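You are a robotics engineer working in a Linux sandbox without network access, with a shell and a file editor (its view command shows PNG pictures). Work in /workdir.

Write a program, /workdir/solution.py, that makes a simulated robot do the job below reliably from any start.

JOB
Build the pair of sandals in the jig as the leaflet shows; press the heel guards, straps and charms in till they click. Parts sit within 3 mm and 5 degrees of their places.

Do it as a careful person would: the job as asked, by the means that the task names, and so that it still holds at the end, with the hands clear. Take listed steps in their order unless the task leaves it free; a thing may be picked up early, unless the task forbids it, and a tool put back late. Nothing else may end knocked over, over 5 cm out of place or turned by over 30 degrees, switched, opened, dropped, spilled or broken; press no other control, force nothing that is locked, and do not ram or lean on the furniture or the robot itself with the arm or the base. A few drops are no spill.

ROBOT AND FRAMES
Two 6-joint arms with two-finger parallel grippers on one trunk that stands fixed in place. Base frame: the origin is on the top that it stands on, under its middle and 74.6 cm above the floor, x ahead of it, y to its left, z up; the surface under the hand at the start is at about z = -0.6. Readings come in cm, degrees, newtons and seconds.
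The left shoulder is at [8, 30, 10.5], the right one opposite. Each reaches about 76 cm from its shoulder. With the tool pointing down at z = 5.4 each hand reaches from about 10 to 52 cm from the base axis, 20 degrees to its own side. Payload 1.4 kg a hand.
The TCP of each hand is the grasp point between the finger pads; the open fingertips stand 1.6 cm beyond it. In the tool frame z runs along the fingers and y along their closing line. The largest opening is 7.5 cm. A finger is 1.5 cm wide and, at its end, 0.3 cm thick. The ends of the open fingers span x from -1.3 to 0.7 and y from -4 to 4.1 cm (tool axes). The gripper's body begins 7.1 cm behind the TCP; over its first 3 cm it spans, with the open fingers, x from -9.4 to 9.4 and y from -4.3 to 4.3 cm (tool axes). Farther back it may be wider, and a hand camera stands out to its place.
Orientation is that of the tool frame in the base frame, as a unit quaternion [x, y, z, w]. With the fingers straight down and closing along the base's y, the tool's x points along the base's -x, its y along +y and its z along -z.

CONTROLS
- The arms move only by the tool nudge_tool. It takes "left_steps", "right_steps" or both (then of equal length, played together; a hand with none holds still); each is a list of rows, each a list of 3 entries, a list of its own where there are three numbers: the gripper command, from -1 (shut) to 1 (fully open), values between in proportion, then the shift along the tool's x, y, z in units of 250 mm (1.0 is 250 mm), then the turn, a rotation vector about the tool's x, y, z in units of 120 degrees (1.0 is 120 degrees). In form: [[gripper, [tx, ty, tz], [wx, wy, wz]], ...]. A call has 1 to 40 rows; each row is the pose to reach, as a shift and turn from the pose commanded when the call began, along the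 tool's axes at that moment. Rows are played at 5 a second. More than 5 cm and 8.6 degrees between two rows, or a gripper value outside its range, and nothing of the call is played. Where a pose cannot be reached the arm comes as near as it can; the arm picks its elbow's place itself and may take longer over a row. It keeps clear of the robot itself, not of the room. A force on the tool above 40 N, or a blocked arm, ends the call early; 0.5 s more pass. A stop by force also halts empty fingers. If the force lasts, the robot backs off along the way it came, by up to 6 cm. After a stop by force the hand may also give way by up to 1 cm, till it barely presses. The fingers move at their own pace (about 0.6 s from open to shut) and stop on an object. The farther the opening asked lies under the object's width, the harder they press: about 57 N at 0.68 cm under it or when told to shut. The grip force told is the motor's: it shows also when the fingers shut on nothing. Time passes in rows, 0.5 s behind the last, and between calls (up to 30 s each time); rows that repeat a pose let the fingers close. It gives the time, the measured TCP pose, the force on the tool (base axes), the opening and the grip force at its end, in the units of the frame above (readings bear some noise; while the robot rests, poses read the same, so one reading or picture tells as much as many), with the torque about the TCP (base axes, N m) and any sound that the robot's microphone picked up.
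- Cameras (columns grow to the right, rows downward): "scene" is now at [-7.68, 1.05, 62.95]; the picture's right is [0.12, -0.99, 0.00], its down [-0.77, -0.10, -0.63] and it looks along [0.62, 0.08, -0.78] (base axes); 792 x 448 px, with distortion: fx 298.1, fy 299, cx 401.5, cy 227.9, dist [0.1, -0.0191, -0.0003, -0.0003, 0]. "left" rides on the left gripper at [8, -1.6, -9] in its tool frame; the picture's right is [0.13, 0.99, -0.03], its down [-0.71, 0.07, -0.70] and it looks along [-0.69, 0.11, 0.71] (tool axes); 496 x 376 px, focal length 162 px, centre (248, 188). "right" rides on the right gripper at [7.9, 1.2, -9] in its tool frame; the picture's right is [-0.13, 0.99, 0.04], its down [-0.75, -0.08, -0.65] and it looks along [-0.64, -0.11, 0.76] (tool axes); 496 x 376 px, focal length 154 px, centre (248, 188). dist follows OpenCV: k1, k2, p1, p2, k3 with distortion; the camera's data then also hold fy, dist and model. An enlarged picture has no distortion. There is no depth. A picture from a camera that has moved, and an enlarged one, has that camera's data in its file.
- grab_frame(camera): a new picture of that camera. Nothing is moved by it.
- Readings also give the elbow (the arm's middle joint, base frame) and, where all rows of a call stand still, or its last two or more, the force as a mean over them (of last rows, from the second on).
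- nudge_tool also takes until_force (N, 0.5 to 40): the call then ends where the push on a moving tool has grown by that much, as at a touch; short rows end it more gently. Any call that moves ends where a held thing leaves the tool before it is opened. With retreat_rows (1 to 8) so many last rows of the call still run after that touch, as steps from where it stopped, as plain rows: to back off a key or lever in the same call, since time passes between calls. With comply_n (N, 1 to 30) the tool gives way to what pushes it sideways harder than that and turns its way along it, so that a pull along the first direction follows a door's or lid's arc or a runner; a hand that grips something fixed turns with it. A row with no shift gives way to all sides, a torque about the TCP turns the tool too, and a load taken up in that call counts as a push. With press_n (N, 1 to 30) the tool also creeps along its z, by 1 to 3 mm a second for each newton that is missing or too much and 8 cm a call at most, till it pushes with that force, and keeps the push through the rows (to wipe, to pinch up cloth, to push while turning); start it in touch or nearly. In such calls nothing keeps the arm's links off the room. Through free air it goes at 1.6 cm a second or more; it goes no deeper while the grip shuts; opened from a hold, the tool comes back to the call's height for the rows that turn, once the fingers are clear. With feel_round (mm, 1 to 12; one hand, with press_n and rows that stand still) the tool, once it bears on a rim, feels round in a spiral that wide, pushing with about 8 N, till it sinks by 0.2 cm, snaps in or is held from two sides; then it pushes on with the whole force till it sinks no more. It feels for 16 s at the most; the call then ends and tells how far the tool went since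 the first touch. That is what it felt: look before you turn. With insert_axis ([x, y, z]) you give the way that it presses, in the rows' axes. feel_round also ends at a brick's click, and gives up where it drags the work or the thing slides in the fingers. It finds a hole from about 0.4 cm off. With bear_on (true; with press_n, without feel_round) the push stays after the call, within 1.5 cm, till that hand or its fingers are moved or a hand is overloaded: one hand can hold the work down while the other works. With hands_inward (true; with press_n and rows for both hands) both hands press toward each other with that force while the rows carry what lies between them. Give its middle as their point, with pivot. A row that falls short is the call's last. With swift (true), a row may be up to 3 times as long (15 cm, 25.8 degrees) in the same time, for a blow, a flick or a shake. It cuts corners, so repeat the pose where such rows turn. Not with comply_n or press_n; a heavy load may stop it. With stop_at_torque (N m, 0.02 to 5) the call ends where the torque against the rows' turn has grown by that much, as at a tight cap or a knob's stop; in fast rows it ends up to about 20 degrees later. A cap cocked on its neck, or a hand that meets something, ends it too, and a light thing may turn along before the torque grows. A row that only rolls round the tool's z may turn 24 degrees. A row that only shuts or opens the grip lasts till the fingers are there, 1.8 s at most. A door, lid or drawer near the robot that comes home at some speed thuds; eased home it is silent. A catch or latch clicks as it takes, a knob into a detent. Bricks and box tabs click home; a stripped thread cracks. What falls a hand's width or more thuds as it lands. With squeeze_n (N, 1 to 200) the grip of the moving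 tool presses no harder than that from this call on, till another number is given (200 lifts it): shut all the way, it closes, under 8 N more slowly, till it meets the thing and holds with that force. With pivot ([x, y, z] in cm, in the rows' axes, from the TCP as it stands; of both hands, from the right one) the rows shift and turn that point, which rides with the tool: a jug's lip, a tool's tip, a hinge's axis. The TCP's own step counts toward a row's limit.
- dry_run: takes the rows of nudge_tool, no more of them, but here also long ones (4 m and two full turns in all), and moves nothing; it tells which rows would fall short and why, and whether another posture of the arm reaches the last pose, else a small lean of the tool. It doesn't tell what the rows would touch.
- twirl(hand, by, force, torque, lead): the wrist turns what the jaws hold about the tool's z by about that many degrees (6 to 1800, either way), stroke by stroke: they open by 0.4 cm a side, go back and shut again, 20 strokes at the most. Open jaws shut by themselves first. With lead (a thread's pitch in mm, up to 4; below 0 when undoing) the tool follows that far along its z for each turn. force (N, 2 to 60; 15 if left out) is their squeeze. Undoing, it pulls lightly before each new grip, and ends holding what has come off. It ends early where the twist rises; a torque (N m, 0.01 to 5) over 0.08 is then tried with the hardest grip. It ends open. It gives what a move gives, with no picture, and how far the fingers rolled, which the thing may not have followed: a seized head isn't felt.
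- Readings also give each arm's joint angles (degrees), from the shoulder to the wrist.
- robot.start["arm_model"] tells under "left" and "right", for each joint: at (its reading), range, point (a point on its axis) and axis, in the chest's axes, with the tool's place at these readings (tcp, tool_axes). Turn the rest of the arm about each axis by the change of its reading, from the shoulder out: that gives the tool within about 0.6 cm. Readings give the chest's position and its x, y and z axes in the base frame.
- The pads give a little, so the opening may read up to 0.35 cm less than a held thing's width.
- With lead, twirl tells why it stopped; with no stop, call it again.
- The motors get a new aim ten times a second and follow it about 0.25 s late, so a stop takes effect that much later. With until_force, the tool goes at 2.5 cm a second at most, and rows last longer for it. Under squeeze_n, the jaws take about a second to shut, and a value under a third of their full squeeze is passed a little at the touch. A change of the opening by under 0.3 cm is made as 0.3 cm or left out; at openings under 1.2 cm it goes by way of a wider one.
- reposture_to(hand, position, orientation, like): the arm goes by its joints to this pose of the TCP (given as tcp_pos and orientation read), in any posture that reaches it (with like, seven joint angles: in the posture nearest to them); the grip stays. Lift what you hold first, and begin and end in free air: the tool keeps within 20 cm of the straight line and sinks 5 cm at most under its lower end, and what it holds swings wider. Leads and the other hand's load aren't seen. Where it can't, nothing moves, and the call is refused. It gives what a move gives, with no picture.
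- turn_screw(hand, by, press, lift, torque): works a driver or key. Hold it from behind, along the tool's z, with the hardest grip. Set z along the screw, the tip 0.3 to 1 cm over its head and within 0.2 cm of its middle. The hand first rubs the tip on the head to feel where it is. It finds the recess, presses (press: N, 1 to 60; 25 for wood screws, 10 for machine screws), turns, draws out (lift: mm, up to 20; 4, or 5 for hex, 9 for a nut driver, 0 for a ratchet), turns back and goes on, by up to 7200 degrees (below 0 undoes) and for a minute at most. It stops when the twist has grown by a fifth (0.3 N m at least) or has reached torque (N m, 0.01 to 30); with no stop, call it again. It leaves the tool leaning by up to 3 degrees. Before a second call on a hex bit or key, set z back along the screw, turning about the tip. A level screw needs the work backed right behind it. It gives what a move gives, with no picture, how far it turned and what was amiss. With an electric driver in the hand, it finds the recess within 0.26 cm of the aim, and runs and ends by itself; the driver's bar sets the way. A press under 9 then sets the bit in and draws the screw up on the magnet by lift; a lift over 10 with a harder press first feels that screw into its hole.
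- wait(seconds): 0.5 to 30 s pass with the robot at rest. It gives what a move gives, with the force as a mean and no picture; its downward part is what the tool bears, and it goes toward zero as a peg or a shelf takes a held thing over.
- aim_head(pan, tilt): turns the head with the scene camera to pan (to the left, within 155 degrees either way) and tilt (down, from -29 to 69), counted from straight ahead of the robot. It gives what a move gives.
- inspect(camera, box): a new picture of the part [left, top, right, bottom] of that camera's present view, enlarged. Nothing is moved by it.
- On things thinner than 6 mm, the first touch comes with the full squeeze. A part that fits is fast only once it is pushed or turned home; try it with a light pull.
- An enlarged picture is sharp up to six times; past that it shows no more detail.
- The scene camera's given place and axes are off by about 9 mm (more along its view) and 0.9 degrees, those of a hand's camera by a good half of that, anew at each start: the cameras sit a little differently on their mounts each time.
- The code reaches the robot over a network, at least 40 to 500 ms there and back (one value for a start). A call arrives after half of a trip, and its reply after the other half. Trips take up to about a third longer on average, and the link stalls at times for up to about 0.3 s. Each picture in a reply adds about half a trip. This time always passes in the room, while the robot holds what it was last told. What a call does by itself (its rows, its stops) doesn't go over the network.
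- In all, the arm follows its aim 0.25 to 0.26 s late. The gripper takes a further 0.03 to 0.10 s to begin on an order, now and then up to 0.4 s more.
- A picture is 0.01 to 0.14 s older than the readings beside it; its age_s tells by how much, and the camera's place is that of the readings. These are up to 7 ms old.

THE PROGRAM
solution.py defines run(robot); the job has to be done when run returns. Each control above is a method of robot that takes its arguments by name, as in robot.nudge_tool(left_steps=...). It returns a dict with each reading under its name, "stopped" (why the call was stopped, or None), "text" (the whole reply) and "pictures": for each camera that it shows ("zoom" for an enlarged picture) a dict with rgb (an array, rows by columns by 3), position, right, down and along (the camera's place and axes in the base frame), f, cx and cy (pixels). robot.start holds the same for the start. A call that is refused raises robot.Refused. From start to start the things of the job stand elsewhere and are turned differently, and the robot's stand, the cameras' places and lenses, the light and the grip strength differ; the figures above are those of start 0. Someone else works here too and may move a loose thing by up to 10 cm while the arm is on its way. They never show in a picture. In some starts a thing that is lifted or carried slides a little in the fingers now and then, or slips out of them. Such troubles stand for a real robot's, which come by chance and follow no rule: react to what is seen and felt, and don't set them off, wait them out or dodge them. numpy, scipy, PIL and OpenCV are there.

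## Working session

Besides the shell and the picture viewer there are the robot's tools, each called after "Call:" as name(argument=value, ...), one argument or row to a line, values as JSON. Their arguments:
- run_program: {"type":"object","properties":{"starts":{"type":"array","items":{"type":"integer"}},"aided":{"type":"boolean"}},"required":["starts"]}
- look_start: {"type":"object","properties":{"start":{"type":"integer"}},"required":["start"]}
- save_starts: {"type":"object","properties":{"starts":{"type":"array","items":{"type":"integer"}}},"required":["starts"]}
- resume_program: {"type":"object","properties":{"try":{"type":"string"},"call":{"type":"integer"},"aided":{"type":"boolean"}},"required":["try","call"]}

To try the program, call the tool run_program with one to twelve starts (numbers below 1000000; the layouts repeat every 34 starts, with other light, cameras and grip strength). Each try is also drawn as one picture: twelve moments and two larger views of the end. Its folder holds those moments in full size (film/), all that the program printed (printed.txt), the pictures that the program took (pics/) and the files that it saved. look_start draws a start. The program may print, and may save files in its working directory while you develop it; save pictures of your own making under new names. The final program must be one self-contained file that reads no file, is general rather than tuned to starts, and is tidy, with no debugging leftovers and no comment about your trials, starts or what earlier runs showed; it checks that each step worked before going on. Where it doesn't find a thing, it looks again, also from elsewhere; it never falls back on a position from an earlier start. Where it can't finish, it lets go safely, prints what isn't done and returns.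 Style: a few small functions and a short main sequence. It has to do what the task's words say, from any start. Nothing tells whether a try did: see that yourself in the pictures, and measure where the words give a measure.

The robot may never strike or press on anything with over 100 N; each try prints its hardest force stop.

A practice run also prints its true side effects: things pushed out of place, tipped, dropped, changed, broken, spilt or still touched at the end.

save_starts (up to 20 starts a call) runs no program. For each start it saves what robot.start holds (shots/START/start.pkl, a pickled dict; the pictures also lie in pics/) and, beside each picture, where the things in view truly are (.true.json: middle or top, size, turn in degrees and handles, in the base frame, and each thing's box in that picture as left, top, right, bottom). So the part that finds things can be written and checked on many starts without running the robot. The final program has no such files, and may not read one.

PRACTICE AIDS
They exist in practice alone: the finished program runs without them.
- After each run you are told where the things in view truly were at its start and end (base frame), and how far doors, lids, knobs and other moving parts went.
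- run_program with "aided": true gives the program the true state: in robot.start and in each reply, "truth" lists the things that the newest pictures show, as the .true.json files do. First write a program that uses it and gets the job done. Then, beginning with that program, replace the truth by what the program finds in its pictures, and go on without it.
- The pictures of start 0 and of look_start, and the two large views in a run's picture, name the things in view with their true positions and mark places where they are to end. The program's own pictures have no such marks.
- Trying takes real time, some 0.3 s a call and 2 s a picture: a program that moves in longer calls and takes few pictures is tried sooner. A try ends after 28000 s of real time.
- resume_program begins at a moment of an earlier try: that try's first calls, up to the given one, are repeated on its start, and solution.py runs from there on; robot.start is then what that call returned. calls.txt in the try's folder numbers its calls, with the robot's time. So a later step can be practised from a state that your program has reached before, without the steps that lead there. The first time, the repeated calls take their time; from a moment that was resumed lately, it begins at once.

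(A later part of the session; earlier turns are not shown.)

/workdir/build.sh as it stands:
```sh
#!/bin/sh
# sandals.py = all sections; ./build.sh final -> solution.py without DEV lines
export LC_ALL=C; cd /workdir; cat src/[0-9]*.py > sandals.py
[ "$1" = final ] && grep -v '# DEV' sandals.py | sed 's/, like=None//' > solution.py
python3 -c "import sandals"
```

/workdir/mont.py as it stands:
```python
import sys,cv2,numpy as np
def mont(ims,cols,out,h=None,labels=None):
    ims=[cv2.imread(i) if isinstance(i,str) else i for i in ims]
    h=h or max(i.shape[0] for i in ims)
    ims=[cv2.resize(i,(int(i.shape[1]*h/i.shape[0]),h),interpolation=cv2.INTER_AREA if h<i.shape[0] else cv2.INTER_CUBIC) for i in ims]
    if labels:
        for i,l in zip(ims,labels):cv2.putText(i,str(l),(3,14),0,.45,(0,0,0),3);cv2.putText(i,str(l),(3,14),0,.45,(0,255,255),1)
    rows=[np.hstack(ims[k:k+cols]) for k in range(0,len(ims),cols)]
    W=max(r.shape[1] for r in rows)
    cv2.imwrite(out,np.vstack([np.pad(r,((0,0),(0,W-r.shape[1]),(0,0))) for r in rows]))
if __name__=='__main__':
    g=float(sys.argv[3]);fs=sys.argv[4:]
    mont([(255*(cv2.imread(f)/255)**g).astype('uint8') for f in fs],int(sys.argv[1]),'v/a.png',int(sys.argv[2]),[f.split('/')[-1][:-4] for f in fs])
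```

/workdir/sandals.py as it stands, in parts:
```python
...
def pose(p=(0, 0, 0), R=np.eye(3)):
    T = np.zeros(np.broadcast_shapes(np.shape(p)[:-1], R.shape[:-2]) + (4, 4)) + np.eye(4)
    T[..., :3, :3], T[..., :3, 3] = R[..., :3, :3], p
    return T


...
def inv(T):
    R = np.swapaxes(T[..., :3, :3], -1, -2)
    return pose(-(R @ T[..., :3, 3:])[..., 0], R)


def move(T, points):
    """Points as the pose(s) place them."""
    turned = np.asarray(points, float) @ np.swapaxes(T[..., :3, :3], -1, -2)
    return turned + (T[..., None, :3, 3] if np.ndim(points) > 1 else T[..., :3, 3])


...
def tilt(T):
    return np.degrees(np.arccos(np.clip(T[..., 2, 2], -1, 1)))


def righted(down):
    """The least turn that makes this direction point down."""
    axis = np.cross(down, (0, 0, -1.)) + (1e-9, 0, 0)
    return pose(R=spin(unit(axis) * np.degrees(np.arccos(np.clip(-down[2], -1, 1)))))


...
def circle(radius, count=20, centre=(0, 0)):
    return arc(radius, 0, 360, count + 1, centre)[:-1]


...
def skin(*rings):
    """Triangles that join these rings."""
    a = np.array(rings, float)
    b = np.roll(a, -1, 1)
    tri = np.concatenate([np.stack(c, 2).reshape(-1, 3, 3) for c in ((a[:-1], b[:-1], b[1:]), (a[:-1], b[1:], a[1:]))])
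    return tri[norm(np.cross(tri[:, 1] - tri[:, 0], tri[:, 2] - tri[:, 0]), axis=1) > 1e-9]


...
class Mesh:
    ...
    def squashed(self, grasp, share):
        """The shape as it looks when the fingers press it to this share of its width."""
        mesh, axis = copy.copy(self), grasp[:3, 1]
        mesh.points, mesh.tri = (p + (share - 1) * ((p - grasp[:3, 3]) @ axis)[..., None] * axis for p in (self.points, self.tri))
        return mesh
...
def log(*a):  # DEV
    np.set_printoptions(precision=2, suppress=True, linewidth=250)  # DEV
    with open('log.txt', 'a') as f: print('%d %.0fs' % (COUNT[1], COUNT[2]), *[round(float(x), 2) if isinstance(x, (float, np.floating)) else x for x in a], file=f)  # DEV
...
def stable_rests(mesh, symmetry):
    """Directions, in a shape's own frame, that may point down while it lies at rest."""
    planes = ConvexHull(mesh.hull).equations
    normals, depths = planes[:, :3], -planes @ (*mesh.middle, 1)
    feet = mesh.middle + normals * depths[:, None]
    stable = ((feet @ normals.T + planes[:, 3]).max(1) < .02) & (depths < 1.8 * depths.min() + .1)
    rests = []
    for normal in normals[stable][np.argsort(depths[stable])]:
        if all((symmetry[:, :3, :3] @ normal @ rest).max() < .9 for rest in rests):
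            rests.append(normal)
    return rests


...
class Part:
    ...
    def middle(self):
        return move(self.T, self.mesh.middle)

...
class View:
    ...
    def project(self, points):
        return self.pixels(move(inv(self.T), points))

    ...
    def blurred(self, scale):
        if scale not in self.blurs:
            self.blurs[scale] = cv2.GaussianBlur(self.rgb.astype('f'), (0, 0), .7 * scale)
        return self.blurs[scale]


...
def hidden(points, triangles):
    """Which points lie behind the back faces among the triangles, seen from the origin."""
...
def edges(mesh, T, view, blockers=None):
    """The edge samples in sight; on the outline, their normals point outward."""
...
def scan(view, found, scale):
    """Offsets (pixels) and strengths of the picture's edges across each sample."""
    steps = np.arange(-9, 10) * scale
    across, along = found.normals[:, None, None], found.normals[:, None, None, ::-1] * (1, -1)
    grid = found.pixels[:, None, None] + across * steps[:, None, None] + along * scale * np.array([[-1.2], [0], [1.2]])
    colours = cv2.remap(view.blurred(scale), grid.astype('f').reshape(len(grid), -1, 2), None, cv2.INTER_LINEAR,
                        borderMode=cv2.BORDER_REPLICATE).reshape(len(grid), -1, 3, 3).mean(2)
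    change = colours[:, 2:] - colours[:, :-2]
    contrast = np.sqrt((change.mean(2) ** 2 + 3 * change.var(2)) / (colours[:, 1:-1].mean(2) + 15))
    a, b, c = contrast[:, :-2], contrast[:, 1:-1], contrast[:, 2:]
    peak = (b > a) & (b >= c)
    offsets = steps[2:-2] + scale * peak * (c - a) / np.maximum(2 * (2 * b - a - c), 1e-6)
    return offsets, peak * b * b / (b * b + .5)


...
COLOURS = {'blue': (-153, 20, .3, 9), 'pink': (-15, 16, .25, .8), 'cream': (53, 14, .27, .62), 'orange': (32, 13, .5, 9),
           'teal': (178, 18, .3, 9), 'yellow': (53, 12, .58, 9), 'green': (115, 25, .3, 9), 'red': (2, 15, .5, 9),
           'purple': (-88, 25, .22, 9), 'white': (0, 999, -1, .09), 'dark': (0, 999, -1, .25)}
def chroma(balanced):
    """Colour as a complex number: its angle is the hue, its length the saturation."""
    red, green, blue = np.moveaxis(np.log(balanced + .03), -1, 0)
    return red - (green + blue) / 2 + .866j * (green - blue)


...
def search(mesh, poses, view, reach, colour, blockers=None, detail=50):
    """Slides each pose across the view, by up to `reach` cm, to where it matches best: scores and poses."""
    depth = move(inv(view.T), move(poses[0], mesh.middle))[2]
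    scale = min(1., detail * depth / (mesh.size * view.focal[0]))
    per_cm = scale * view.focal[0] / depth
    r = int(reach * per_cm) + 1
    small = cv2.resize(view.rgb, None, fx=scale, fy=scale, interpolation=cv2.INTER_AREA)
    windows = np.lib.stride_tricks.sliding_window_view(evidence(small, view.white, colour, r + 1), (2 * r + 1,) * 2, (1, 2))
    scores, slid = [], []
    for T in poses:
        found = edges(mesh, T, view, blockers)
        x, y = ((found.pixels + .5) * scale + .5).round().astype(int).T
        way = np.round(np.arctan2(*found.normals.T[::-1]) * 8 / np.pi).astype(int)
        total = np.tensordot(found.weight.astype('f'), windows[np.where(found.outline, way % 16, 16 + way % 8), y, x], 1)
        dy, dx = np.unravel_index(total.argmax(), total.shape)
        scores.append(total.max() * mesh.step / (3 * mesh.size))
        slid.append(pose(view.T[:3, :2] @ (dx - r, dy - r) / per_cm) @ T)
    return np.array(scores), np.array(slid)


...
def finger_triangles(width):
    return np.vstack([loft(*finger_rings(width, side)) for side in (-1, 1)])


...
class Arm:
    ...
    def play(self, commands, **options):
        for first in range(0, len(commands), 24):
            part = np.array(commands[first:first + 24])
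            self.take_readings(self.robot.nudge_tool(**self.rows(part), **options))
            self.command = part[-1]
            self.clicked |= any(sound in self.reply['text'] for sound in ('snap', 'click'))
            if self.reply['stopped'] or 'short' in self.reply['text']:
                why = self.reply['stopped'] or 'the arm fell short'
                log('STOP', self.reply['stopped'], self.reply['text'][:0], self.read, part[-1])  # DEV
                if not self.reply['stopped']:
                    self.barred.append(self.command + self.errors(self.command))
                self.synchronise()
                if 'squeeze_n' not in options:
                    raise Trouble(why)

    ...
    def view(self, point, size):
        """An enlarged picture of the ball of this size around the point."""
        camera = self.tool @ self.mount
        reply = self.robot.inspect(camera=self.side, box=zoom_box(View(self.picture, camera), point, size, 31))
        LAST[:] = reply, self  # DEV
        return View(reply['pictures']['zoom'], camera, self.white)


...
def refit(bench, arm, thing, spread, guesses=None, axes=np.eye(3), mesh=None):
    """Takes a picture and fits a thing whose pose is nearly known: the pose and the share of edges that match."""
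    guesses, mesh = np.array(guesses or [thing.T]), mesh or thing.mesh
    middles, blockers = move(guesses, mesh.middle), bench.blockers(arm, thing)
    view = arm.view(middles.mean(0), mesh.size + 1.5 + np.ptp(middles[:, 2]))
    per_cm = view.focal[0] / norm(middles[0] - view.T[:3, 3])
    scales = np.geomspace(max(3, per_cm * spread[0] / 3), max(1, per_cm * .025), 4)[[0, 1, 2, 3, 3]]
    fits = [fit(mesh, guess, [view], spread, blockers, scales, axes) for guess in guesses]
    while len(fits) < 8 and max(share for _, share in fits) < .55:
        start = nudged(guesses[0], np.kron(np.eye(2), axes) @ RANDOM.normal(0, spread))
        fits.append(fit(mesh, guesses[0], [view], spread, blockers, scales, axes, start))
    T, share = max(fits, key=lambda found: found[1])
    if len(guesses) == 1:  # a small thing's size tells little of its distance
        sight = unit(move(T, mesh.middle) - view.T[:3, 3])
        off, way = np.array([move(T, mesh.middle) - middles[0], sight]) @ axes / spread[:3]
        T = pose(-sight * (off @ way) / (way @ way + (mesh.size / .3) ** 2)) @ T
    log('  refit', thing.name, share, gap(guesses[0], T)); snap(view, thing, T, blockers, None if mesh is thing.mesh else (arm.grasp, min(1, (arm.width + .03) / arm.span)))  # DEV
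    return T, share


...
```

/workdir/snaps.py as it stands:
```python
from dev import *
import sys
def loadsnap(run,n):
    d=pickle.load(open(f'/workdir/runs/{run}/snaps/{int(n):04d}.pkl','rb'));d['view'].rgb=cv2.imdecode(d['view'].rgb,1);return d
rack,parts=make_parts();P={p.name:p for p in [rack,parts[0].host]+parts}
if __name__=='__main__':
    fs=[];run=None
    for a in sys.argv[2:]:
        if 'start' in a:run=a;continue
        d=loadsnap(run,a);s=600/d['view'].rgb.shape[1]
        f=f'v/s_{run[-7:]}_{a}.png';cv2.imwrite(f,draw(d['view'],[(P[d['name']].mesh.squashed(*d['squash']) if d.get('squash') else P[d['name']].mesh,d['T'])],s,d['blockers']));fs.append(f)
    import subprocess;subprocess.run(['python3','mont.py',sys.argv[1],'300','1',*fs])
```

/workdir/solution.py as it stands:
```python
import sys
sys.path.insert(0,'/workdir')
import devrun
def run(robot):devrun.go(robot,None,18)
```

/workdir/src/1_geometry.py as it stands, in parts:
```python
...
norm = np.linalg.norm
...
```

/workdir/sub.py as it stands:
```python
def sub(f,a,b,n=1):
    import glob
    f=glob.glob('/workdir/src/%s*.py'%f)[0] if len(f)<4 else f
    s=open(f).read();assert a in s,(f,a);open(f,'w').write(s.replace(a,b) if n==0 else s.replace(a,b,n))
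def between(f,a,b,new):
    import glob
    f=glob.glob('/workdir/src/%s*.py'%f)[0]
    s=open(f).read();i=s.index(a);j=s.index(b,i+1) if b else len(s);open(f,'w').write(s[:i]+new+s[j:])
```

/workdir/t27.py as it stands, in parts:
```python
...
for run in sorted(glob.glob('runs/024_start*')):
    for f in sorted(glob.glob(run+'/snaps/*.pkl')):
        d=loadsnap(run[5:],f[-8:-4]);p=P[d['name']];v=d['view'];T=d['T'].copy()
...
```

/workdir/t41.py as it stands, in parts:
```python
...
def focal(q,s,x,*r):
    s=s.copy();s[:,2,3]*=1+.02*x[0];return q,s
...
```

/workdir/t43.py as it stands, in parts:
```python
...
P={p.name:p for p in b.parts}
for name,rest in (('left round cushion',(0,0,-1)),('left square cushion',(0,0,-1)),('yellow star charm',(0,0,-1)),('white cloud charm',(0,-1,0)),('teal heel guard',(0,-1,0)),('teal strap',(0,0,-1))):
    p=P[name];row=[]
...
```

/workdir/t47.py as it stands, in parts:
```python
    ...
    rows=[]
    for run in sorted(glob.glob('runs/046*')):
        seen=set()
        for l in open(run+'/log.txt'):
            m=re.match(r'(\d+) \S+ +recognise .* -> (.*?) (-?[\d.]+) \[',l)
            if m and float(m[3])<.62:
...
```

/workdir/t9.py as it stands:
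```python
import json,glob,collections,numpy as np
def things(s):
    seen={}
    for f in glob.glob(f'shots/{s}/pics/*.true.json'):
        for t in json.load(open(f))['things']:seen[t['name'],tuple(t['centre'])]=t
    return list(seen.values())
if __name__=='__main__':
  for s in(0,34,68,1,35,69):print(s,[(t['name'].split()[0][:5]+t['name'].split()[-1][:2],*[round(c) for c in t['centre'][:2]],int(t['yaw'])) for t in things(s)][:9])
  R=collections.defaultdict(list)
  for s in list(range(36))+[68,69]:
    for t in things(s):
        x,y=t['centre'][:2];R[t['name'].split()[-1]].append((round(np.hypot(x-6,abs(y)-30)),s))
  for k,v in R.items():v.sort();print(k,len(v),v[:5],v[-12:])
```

View /workdir/v/a.png

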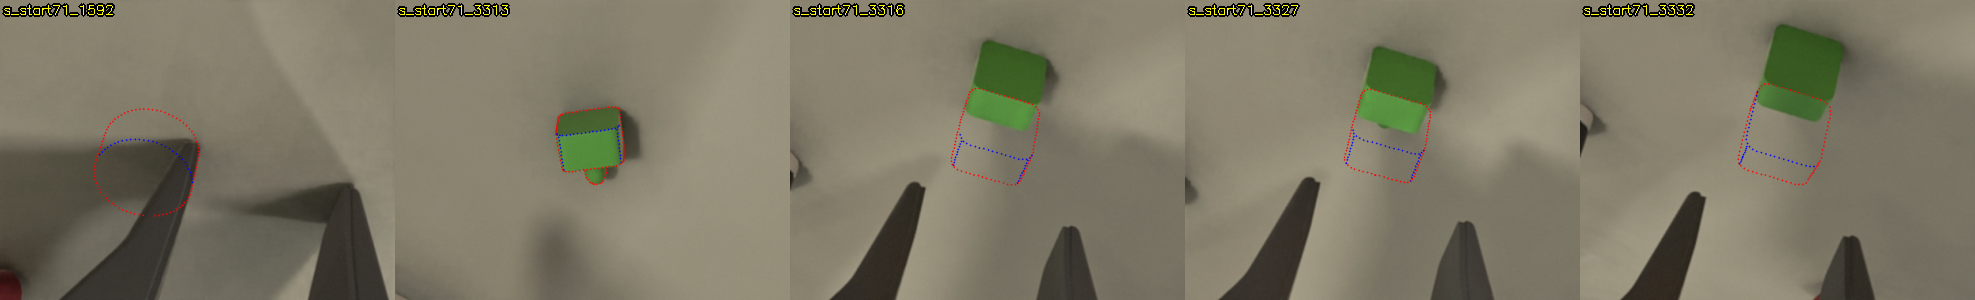

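```bash
cd /workdir && export OPENBLAS_NUM_THREADS=1; python3 - <<'E'
s=open('snaps.py').read()
s=s.replace("    for a in sys.argv[2:]:\n        if 'start' in a:run=a;continue\n","""    import os;args=[]
    for a in sys.argv[2:]:
        if 'start' in a:run=a;continue
        lo,hi=int(a.split('-')[0]),int(a.split('-')[-1]);args+=[(run,n) for n in range(lo,hi+1) if os.path.exists(f'runs/{run}/snaps/{n:04d}.pkl')]
    for run,a in args:
""")
open('snaps.py','w').write(s)
E
python3 snaps.py 6 046_start71 629-641 046_start75 431-458 2>&1 | tail -1; sed -n 1,41p src/2_parts.py; python3 -c "
from snaps import *
d=loadsnap('046_start71',632);print(move(d['tool'],(0,0,1.6))-(0,0,3.4),d['T'][:3,3])"
```

```text
# ------------------------------------------------------------------ the jig and the parts (right foot)

JIG_TOP, POCKET_FLOOR, SOLE_HEIGHT = .98, .37, 2.09
POCKET = smooth(np.array([
    (-.2, -8.65), (1.45, -8.4), (2.75, -7.12), (3.12, -5.05), (3.35, -2.03), (3.58, .98), (3.6, 4.01), (3.01, 6.46),
    (1.53, 8.13), (-.4, 8.58), (-2.18, 7.96), (-3.24, 6.32), (-3.55, 3.97), (-3.48, 1.01), (-3.26, -1.99),
    (-3.06, -5), (-2.75, -6.99), (-1.76, -8.24)]), 54)
SOLE, HEEL, ROUND_AT, SQUARE_AT = grow(POCKET, -.11), (0, -5.65), (0, -5.42), (0, 3.18)
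RECESS_DEPTH, WELL_DEPTH = .5, 1.29
TOE = np.array([(2.53, 6.1), (2.13, 6.81), (1.53, 7.43), (.815, 7.84), (-.1, 8.02), (-1.05, 7.9), (-1.88, 7.48), (-2.53, 6.63)])
STRAP_SLOT = np.array([(2.53, 1.33), (2.93, 1.33), (2.93, 5.43), (2.53, 5.43)])
GUARD_SLOT = np.vstack([arc(2.52, 186.7, 353.3, 11, HEEL), arc(2.15, 352.2, 187.8, 11, HEEL)])
FLANK = np.vstack([GUARD_SLOT[11], (2.53, -1.45), STRAP_SLOT])
RECESS = np.vstack([FLANK, TOE, mirror(FLANK), GUARD_SLOT[:11]])
BED = grow(np.vstack([FLANK[1], TOE, FLANK[1] * (-1, 1), GUARD_SLOT[:10:-1]]), -.075)
LETTERS = {'left': [(-.36, -6.15), (.4, -6.15), (.4, -5.86), (0, -5.86), (0, -4.22), (-.36, -4.22)],
           'right': [(-.45, -6.15), (-.1, -6.15), (-.1, -5.3), (.1, -5.3), (.1, -6.15), (.47, -6.15), (.47, -4.4), (.3, -4.22), (-.45, -4.22)]}
PLATE = rounded(21, 21, .5)
POCKETS = POCKET + (5, 0), mirror(POCKET + (5, 0))
JIG = Mesh([prism(PLATE, POCKET_FLOOR, JIG_TOP), prism(PLATE, 0, POCKET_FLOOR - .001),
            *(cavity(o, POCKET_FLOOR, JIG_TOP) for o in POCKETS)], .5, lambda p: abs(p[:, 2] - POCKET_FLOOR + .001) > 1e-4)
BED_HEIGHT, CUSHION_HEIGHT, GUARD_HEIGHT, STRAP_HEIGHT, RACK_HEIGHT, HEAD, PEG = .85, .7, 3.56, 4.56, 1.29, .8, .6
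ROUND, SQUARE = circle(1.484, 24), rounded(3.37, 2.97, .78)
RACK_HOLES = [(3.6 * k - 9, 0) for k in range(6)]


def sole_mesh(flip):
    def shown(points):
        on_floor = [cv2.pointPolygonTest(flip(BED).astype('f'), point[:2], True) > -.2 for point in points]
        return (abs(points[:, 2] + WELL_DEPTH + .001) > 1e-4) & (on_floor | (abs(points[:, 2] + RECESS_DEPTH) > 1e-4))
    wells = [cavity(o, -WELL_DEPTH, -RECESS_DEPTH) for o in (circle(1.555, 20, ROUND_AT), rounded(3.49, 3.12, .86) + SQUARE_AT)]
    slots = [cavity(grow(o, -.002), -WELL_DEPTH - .001, -RECESS_DEPTH) for o in (STRAP_SLOT, mirror(STRAP_SLOT), GUARD_SLOT)]
    layers = [prism(flip(SOLE), -WELL_DEPTH, 0), prism(flip(SOLE), -SOLE_HEIGHT, -WELL_DEPTH - .001)]
    return Mesh([*layers, cavity(flip(RECESS), -RECESS_DEPTH, 0), *wells, *slots], .25, shown, [ring(flip(RECESS), -RECESS_DEPTH)])


def footbed_mesh(flip, letter):
    return Mesh([prism(flip(BED), 0, BED_HEIGHT), cavity(np.array(letter), BED_HEIGHT - .005, BED_HEIGHT)], .25)

[ 4.97 -5.49  3.74] [ 4.93 -5.75  4.73]
```

View /workdir/v/a.png

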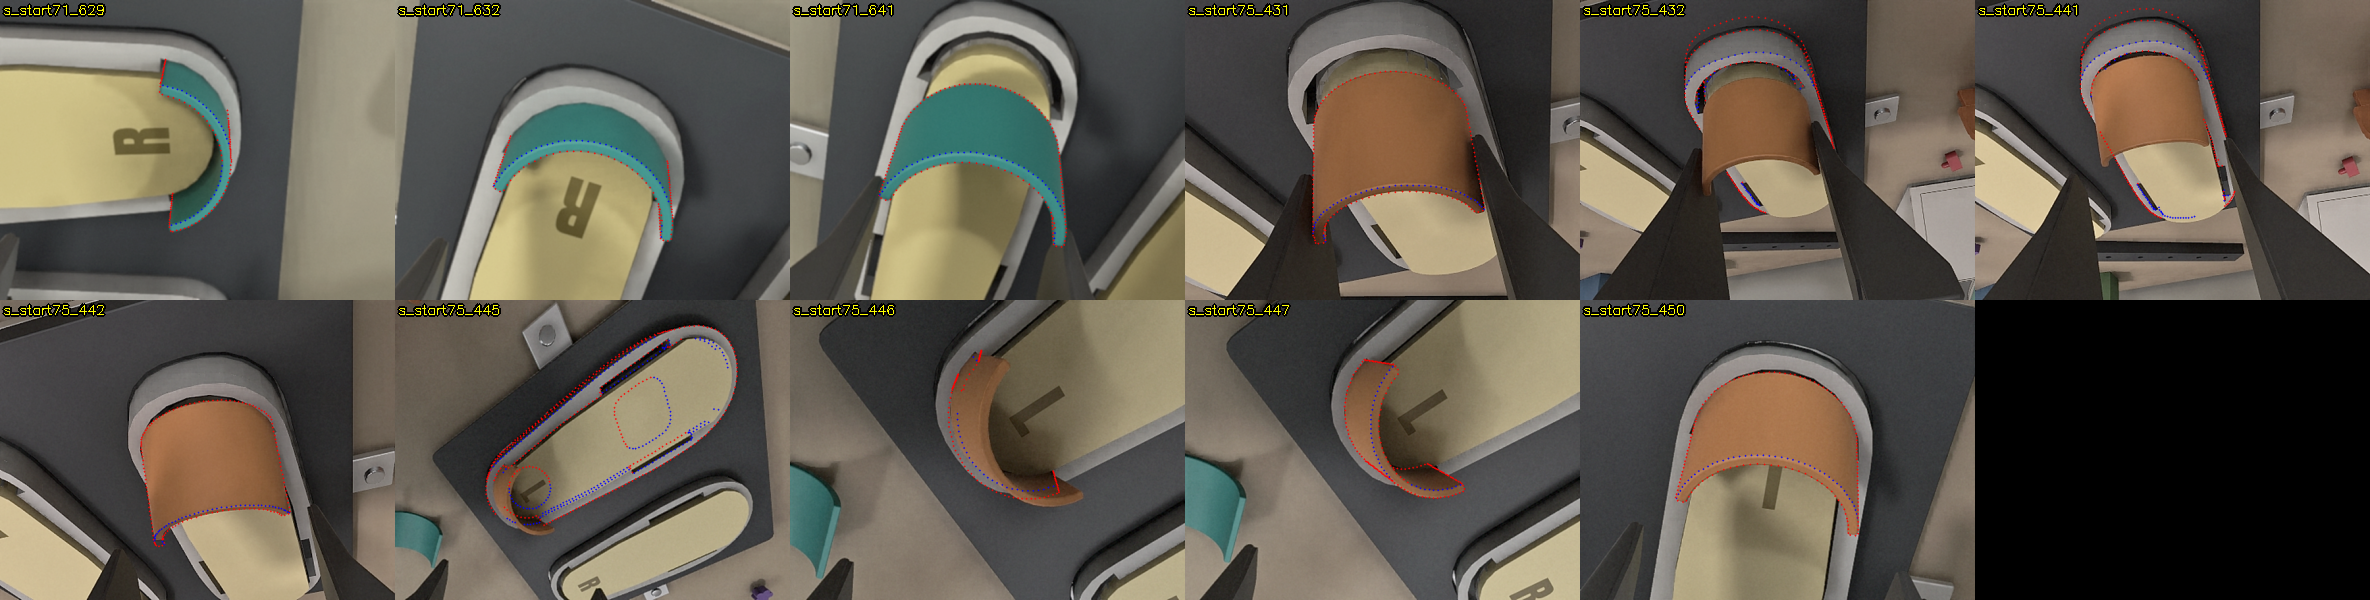

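```bash
cd /workdir && head -c 600 runs/046_start71/calls.txt | tail -c 300; echo; awk '$1>=609&&$1<=634' runs/046_start71/calls.txt | cut -c1-60 | xargs -d'\n' | sed 's/nudge_tool//g; s/  */ /g'; for s in "71 589 640" "75 417 600"; do set -- $s; awk -v a=$2 -v b=$3 '$1>=a&&$1<=b' runs/046_start$1/log.txt | awk '/settle/{if(!p)printf "%s:%s ",$1,$4;p=1;next}{p=0}/aside|direct/{printf "[%s] ",$7}/TEXT/{printf "(%s %s) ",$1,substr($0,40,30)}';echo; done; grep -c repost runs/046_start75/calls.txt; grep -i "refus" runs/046_start7[15]/calls.txt | head -5 | cut -c1-200
```

```text
16.2 s inspect
18 16.8 s inspect
19 17.4 s inspect
20 18.0 s inspect
21 18.6 s inspect
22 19.2 s inspect
23 19.7 s inspect
24 20.3 s inspect
25 20.9 s inspect
26 37.0 s nudge_tool
27 37.4 s inspect
28 42.4 s nudge_tool
29 42.7 s inspect
30 48.9 s nudge_tool
31 50.4 s nudge_tool
32 50.8 s inspect
33 
609 1466.3 s inspect 610 1466.8 s inspect 611 1468.9 s 612 1472.5 s 613 1476.1 s 614 1479.6 s 615 1481.8 s 616 1483.8 s 617 1486.0 s 618 1488.1 s 619 1490.2 s 620 1492.3 s 621 1495.5 s 622 1498.1 s 623 1503.7 s 624 1507.0 s 625 1507.5 s inspect 626 1508.1 s inspect 627 1510.6 s 628 1511.0 s inspect 629 1511.6 s inspect 630 1523.8 s 631 1526.3 s 632 1526.7 s inspect 633 1529.2 s 634 1533.6 s 
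[right] 594:0.07 603:0.11 612:0.19 [left] 634:0.81 
[right] 422:0.13 (424 t hand): the held thing left t) 433:0.18 [left] 452:0.93 (457  hand): the held thing left th) 465:0.32 [left] 482:0.21 [left] 500:0.03 [left] 515:0.07 [left] [left] 547:0.08 [left] 564:0.01 [right] 583:1.0 [right] 596:0.87 
6
```

```bash
cd /workdir && export OPENBLAS_NUM_THREADS=1; W=120 ./L 046_start70 | awk '$1>3987&&$1<4056' | sed 's/yellow star//g' | grep -v "push \(13\|27\)"; python3 snaps.py 6 046_start70 4000-4046 2>&1 | tail -1
```

```text
3988 rec  .8 [.18 .39 -.49 -.61 .17 .53] tilt .56 low -.59
3989 rec left footbed .57 [.13 .03 .01 -.05 .38 .03] tilt .28 low -.03
3989 direct  right 5.15 strap [-5. 4.88] tilt .0 .0 tool 18.0 18.0 lean 0 w 1.6 2.7
3993 refit  .65 [.12 .04 -.42 .09 .79 .24]
3994 felt inf
3997 gripped  width 1.45 of 1.6 force 50.8 [-.03 -.03 .01 .01 -.1 .06]
3999 refit  .5 [-.04 .02 -.13 -.21 -1.08 -.37]
4000 refit  .55 [-.26 -. -.29 -.6 -1.4 .37]
4000 put  orange strap .79 lean .0 grasp off [.19 .08 -.33 1.06 -1.21 .12]
4003 refit  .56 [.02 -.04 .03 .26 -.04 .85]
4004 refit orange strap .62 [.02 -.06 -. -.15 .08 -.86]
4006 depth .38 [-.17 -.04 -.38 -.18 -. -.06]
4008 push 6.8 [-.6, -.8, 5.8] [-.1 -.2 . -.64 -.16 -.31]
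4010 push 20.4 [1.5, 1.2, 20.4] [.04 -.11 .16 -.49 -.12 -.16]
4012 push 34.0 [3.0, 1.4, 32.0] [.17 -.42 -.37 -1.56 -.15 -.23]
4016 refit orange strap .58 [.11 -.04 .04 -.05 .09 -.99]
4017 refit  .71 [.07 -.06 -.11 .54 .3 -.08]
4017 misfit  .1 -.1 .08 clicked False
4019 refit orange strap .48 [.16 -.07 .09 -.03 -.06 -1.]
4022 push 6.8 [.2, .4, 8.6] [.14 -.05 .53 .22 -.23 -.18]
4024 push 20.4 [2.4, 1.4, 21.3] [.1 -.08 .65 -.18 -.6 -.31]
4026 push 34.0 [1.2, .1, 33.3] [.26 -.12 .7 .02 -.72 -.21]
4030 rec  .58 [-.02 -.08 .15 .47 -.83 70.55] tilt .74 low 5.22
4032 rec  .6 [. -.05 .96 -170.12 57.9 1.5] tilt 179.14 low 5.81
4035 rec  .67 [.07 -.17 .82 -170.37 57.67 .02] tilt 179.29 low 5.68
4035 misfit  .3 1.91 .06 clicked False
4035 TROUBLE  the  is not in its seat
4038 rec  .65 [-.27 .04 -.66 102.5 -147.64 -1.76] tilt 1.24 low 5.23
4038 misfit  .24 .07 1.15 clicked False
4040 refit orange strap .56 [-.02 -.09 .06 -.17 .17 -.7]
4043 push 6.8 [6.6, 3.2, 12.0] [.16 -.12 .42 -.33 -. -.29]
4045 push 20.4 [-.1, -1.1, 21.8] [-.03 -.08 .58 .05 -.1 -.28]
4047 push 34.0 [-1.0, .8, 32.1] [.19 -.21 .54 .01 -.49 -.56]
4051 rec  .69 [.2 .3 -.08 .38 -2.29 143.69] tilt .64 low 5.16
4051 misfit  .12 -.01 1.45 clicked False
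4053 refit orange strap .45 [.09 -.06 .1 -.18 -.13 -.82]
```

View /workdir/v/a.png

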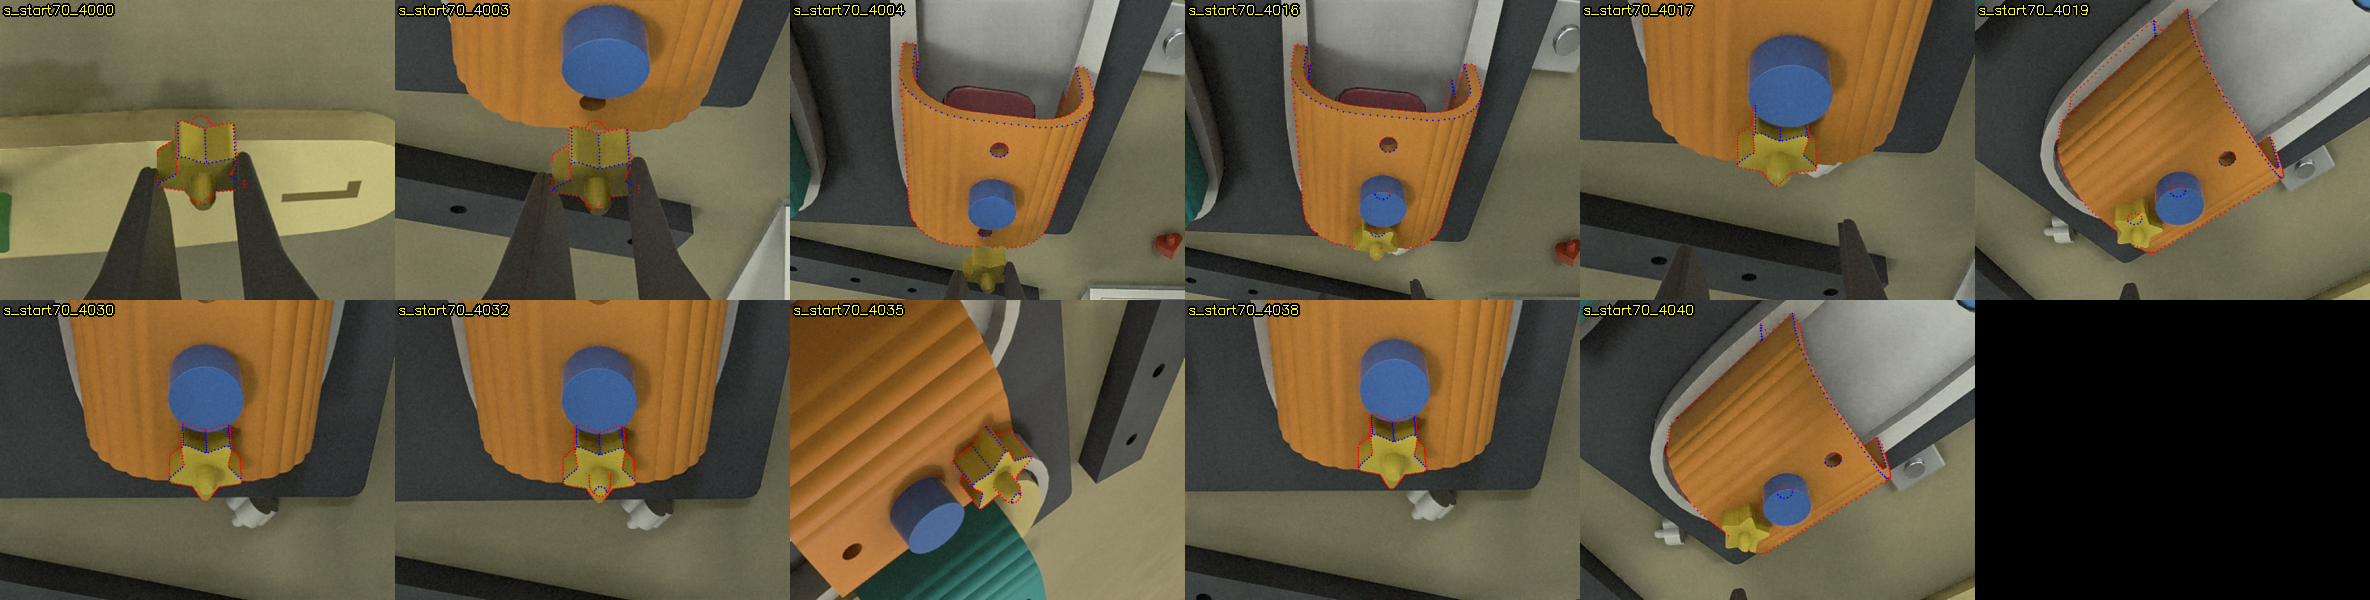

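```bash
cd /workdir && export OPENBLAS_NUM_THREADS=1; grep -n -A42 "^class Mesh" src/1_geometry.py | cut -d- -f2- ; cp -r src src_046; python3 - <<'E'
from snaps import *
import re,sandals
# typical noise level of the contrast at the last scale
out={}
for run in sorted(glob.glob('runs/046*')):
    for f in sorted(glob.glob(run+'/snaps/*'))[:60:3]:
        d=loadsnap(run[5:],f[-8:-4]);p=P[d['name']];v=d['view'];T=d['T']
        if p.kind=='jig':continue
        sc=max(1,.025*v.focal[0]/norm(T[:3,3]-v.T[:3,3]));e=edges(p.mesh,T,v)
        if len(e.index)<6:continue
        o,s=scan(v,e,sc);s=s[s>0];b=np.sqrt(.5*s/(1-s));out.setdefault((run[-2:],p.kind),[]).append((sc,np.percentile(b,35)))
for k,v in out.items():print(k,np.mean(v,0).round(2),end='; ')
E
```

```text
157:class Mesh:
    """A shape's triangles, with samples along its edges: place, direction and the two faces' normals."""

    def __init__(self, solids, step, shown=None, floors=(), like=None):
        self.tri, self.step, self.floors = np.concatenate(solids), step, floors
        normals = unit(np.cross(self.tri[:, 1] - self.tri[:, 0], self.tri[:, 2] - self.tri[:, 0]))
        a, b = self.tri.reshape(-1, 3), np.roll(self.tri, -1, 1).reshape(-1, 3)
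        index = {(tuple(p), tuple(q)): i for i, (p, q) in enumerate(zip(a.round(5), b.round(5)))}
        pairs = np.array([(i, index[q, p]) for (p, q), i in index.items() if index.get((q, p), -1) > i])
        pairs = pairs[(normals[pairs[:, 0] // 3] * normals[pairs[:, 1] // 3]).sum(1) < .9999]
        self.pair = pairs = like.pair if like else pairs  # DEV
        start, span = a[pairs[:, 0]], (b - a)[pairs[:, 0]]
        counts = np.maximum(1, np.round(norm(span, axis=1) / step)).astype(int)
        self.count = counts = like.count if like else counts  # DEV
        i = np.repeat(np.arange(len(pairs)), counts)
        self.points = start[i] + span[i] * np.concatenate([(np.arange(n) + .5) / n for n in counts])[:, None]
        self.along, self.face1, self.face2 = unit(span)[i], normals[pairs[i, 0] // 3], normals[pairs[i, 1] // 3]
        self.weight = np.minimum(1, (norm(span, axis=1) / counts)[i] / step) * (shown(self.points) if shown else 1)
        self.sharp = (self.face1 * self.face2).sum(1) < .72
        self.convex = (np.cross(self.face1, self.face2) * self.along).sum(1) > 0
        corners = np.unique(a.round(4), axis=0)
        self.hull = corners[ConvexHull(corners).vertices]
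        self.middle = (corners.min(0) + corners.max(0)) / 2
        self.size = 2 * norm(corners - self.middle, axis=1).max()

    def squashed(self, grasp, share):
        """The shape as it looks when the fingers press it to this share of its width."""
        mesh, axis = copy.copy(self), grasp[:3, 1]
        mesh.points, mesh.tri = (p + (share - 1) * ((p - grasp[:3, 3]) @ axis)[..., None] * axis for p in (self.points, self.tri))
        return mesh
('70', 'charm') [1.23 0.41]; ('71', 'charm') [1.55 0.52]; ('71', 'sole') [1.   0.63]; ('71', 'cushion') [1.22 0.53]; ('74', 'charm') [1.44 0.47]; ('74', 'sole') [1.   0.98]; ('75', 'charm') [1.32 0.46]; ('75', 'sole') [1.   0.48]; ('75', 'cushion') [1.5 0.5]; 
```

```bash
cd /workdir && export OPENBLAS_NUM_THREADS=1; cat > t48.py <<'E'
from snaps import *
import re,sandals,inspect
src=inspect.getsource(sandals.scan)
def variant(floor,along):
    exec(src.replace('+ .5)','+ %s)'%floor).replace('np.array([[-1.2], [0], [1.2]])','np.array(%s)[:,None]'%along).replace('-1, 3, 3)','-1, %d, 3)'%len(along)),sandals.__dict__)
D=[];R=np.random.default_rng(0)
for run in sorted(glob.glob('runs/046*')):
    for l in open(run+'/log.txt'):
        m=re.match(r'(\d+) \S+ +refit (.*(charm|guard)) ([\d.]+) \[',l)
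        if m and float(m[4])>.43 and m[1] not in('934','939') and not(m[2][0]=='y' and '70' in run) and (float(m[4])<.6 or R.random()<.25):D.append((run[5:],m[1]))
print(len(D))
for name,floor,along,k in [('now','.5',[-1.2,0,1.2],.025),('k4','.5',[-1.2,0,1.2],.04),('k4f','.1+.5/scale**2',[-1.2,0,1.2],.04),('long','.08+.3/scale**2',[-3.6,-1.8,0,1.8,3.6],.025),('long35','.08+.3/scale**2',[-3,-1.5,0,1.5,3],.035)]:
    variant(floor,along);T_,F_=[],[];R=np.random.default_rng(1)
    for r in D:
        d=loadsnap(*r);p=P[d['name']];mesh=p.mesh.squashed(*d['squash']) if d['squash'] else p.mesh;v=d['view'];T=d['T'];pc=v.focal[0]/norm(T[:3,3]-v.T[:3,3])
        sc=np.geomspace(max(3,pc*.08),max(1,pc*k),4)[[0,1,2,3,3]];sp=(.25,.25,.15,2,2,5)
        T_.append(fit(mesh,T,[v],sp,d['blockers'],sc)[1])
        a=R.uniform(0,6.3);G=pose(.8*v.T[:3,:2]@(np.cos(a),np.sin(a)))@T;T2,s=fit(mesh,G,[v],sp,d['blockers'],sc)
        if norm(v.project(T2[:3,3])-v.project(T[:3,3]))>.25*pc:F_.append(s)
    print(name,np.percentile(T_,[0,3,10,50]).round(2),np.percentile(F_,[50,90,97,100]).round(2),len(F_),D[np.argmin(T_)],flush=True)
E
python3 t48.py
```

```text
71
now [0.46 0.49 0.52 0.65] [0.18 0.31 0.44 0.51] 65 ('046_start75', '552')
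k4 [0.48 0.55 0.59 0.69] [0.25 0.38 0.52 0.59] 56 ('046_start71', '1025')
k4f [0.54 0.59 0.63 0.74] [0.25 0.36 0.59 0.66] 65 ('046_start71', '1018')
long [0.47 0.51 0.54 0.69] [0.17 0.28 0.41 0.53] 68 ('046_start75', '552')
long35 [0.49 0.57 0.61 0.72] [0.22 0.34 0.49 0.6 ] 67 ('046_start71', '3400')
```

```bash
cd /workdir && export OPENBLAS_NUM_THREADS=1; python3 - <<'E'
from sub import *
sub('3_',"along * scale * np.array([[-1.2], [0], [1.2]])","along * scale * np.linspace([-3], [3], 5)")
sub('3_',"reshape(len(grid), -1, 3, 3).mean(2)","reshape(len(grid), -1, 5, 3).mean(2)")
sub('3_',"(b * b + .5)","(b * b + .08 + .3 / scale ** 2)")
sub('3_',"""        total = np.tensordot(found.weight.astype('f'), windows[np.where(found.outline, way % 16, 16 + way % 8), y, x], 1)
""","""        rays = np.c_[(found.pixels + 2 * found.normals / scale - view.centre) / view.focal, np.ones(len(x))]
        rim = found.outline & ~hidden(999 * rays, move(inv(view.T) @ T, mesh.tri))
        total = np.tensordot(found.weight.astype('f'), windows[np.where(rim, way % 16, 16 + way % 8), y, x], 1)
""")
sub('9_',"per_cm * .025","per_cm * .035")
E
./build.sh; python3 - <<'E'
from snaps import *
import re
out={}
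for run in sorted(glob.glob('runs/046*'))+['runs/043_start7']:
    k={}
    for l in open(run+'/log.txt'):
        m=re.match(r'(\d+) \S+ +recognise .* -> (.*?) (-?[\d.]+) \[',l)
        if m and float(m[3])>.54 and k.setdefault(P[m[2]].colour,[]).__len__()<4:
            d=loadsnap(run[5:],m[1]);p=P[d['name']];v=d['view'];f=edges(p.mesh,d['T'],v,move(d['tool'],finger_triangles(d['width'])))
            px=(f.pixels-f.normals*4)[f.outline].round().astype(int).clip(0,v.size-1);b=v.blurred(2)[px[:,1],px[:,0]]/v.white;c=chroma(b);c=np.median(c.real)+1j*np.median(c.imag)
            k[p.colour].append(1);out.setdefault(p.colour,[]).append((np.degrees(np.angle(c*np.exp(-1j*np.radians(COLOURS[p.colour][0])))),abs(c),np.median(b.max(1))))
for c,v in out.items():print(c,COLOURS[c],np.min(v,0).round(2),np.median(v,0).round(2),np.max(v,0).round(2))
for p in parts[8:9]+parts[10:11]+parts[12:]:
    t=p.mesh.tri;vol=np.linalg.det(t);com=vol@t.sum(1)/4/vol.sum()
    print(p.name,com.round(2),p.mesh.middle.round(2),[(round(float(tilt(righted(r)))),round(np.degrees(np.arctan2(r[1],r[0])))) for r in p.rests])
E
```

```text
white (0, 999, -1, 0.09) [-36.82   0.     0.66] [42.95  0.03  0.84] [62.28  0.08  1.3 ]
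blue (-153, 20, 0.3, 9) [-6.5   0.69  0.48] [-1.26  0.91  1.03] [8.06 1.22 1.27]
yellow (53, 12, 0.58, 9) [-5.71  0.87  0.46] [-0.4   1.21  0.76] [1.09 1.59 1.1 ]
green (115, 25, 0.3, 9) [-23.4    0.55   0.38] [-17.13   0.67   0.55] [2.3  0.73 0.75]
red (2, 15, 0.5, 9) [-11.73   0.79   0.3 ] [3.14 1.09 0.58] [16.21  1.34  0.81]
purple (-88, 25, 0.22, 9) [-7.15  0.49  0.49] [-0.77  0.54  0.77] [4.05 0.7  0.9 ]
pink (-15, 16, 0.25, 0.8) [-5.12  0.48  0.72] [2.02 0.57 1.12] [7.93 0.58 1.45]
teal (178, 18, 0.3, 9) [-5.74  0.66  0.46] [-0.09  0.86  0.65] [1.93 1.03 0.86]
cream (53, 14, 0.27, 0.62) [-3.83  0.32  0.87] [-2.25  0.44  1.51] [-1.1   0.49  1.85]
orange (32, 13, 0.5, 9) [-1.94  0.73  0.72] [1.09 1.05 1.19] [5.25 1.31 1.64]
orange heel guard [-0.   -1.65  1.78] [ 0.   -1.44  1.78] [(90, -97), (90, 90), (0, 0)]
orange strap [0.   0.05 2.99] [0.   0.   2.28] [(0, -180), (180, -180), (46, -90), (90, -90), (90, 90), (90, 0), (90, -180)]
white cloud charm [ 0.   -0.02  0.35] [0.   0.08 0.1 ] [(50, 79), (51, 127), (50, 45), (59, -90), (90, 127), (90, 53), (90, 79), (90, -90), (37, -165), (37, -15), (0, -180), (180, -180), (90, -157), (90, -23)]
blue ball charm [ 0.   -0.    0.36] [0.  0.  0.1] [(43, -38), (180, 0), (0, -180), (90, 38)]
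yellow star charm [ 0.   -0.    0.35] [0.   0.08 0.1 ] [(46, 126), (90, 126), (0, 0), (180, -180)]
green diamond charm [-0.   -0.    0.36] [0.  0.  0.1] [(47, -135), (90, -135), (180, -180), (0, -180)]
red heart charm [0.   0.11 0.35] [ 0.   -0.04  0.1 ] [(57, -43), (57, -137), (90, -43), (90, -137), (47, 90), (40, 15), (40, 165), (180, -180), (0, -180), (90, 90), (90, 52), (90, 128)]
purple flower charm [ 0.   -0.    0.36] [0.   0.05 0.1 ] [(46, 126), (90, 126), (180, -180), (0, 0)]
```

```bash
cd /workdir && export OPENBLAS_NUM_THREADS=1; python3 - <<'E'
from sub import *
sub('3_',"'green': (115, 25, .3, 9), 'red': (2, 15, .5, 9)","'green': (105, 28, .3, 9), 'red': (4, 19, .5, 9)")
sub('1_g',"""        self.size = 2 *""","""        self.centre_of_mass = np.average(self.tri.sum(1) / 4, 0, np.linalg.det(self.tri))
        self.size = 2 *""")
sub('2_',"-planes @ (*mesh.middle, 1)\n    feet = mesh.middle +","-planes @ (*mesh.centre_of_mass, 1)\n    feet = mesh.centre_of_mass +")
sub('2_',"(depths < 1.8 * depths.min() + .1)","(depths < 2.2 * depths.min() + .1)")
E
./build.sh; python3 - <<'E'
from snaps import *
for p in parts[8:9]+parts[10:11]+parts[12:]:
    o=[]
    for r in p.rests:
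        pts=move(righted(r),p.mesh.hull-p.mesh.centre_of_mass);z=pts[:,2].min();foot=pts[pts[:,2]<z+.005]
        m=(foot[:,:2]@circle(1,72).T).max(0).min();o.append('%d/%d:%d'%(tilt(righted(r)),np.degrees(np.arctan2(r[1],r[0])),np.degrees(np.arctan2(m,-z))))
    print(p.name,*o)
from t9 import things
import collections
c=collections.defaultdict(collections.Counter)
for n in range(34):
    for t in things(n):
        if 'charm' in t['name']:c[t['name']][round(t['tilt'])]+=1
print({k:dict(v) for k,v in c.items()})
E
```

```text
orange heel guard 89/-96:10 89/90:54 0/0:24
orange strap 179/-180:-61 89/90:29 89/-90:28 0/-180:28 45/-90:12
white cloud charm 179/-180:46 89/-89:0 89/52:7 89/127:7 89/78:8 50/127:4 50/52:4 38/-23:1 38/-156:1 89/-23:2 89/-156:2 0/-180:7
blue ball charm 179/0:60 89/-127:8 43/52:4 0/-180:7
yellow star charm 179/-180:58 89/53:26 45/-161:19 0/0:7
green diamond charm 179/-180:17 89/45:27 47/45:14 0/-180:7
red heart charm 179/-180:53 89/90:30 89/-42:31 89/-137:31 46/90:12 56/-137:4 56/-42:4 39/128:-2 39/51:-2 89/164:5 89/15:5 0/-180:1
purple flower charm 179/-180:58 89/-90:23 45/-162:16 0/0:7
{'yellow star charm': {0: 31, 90: 2, 45: 1}, 'blue ball charm': {23: 1, 0: 31, 180: 1}, 'white cloud charm': {90: 33, 180: 1}, 'purple flower charm': {0: 29, 90: 3, 46: 1}, 'red heart charm': {90: 7}}
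```

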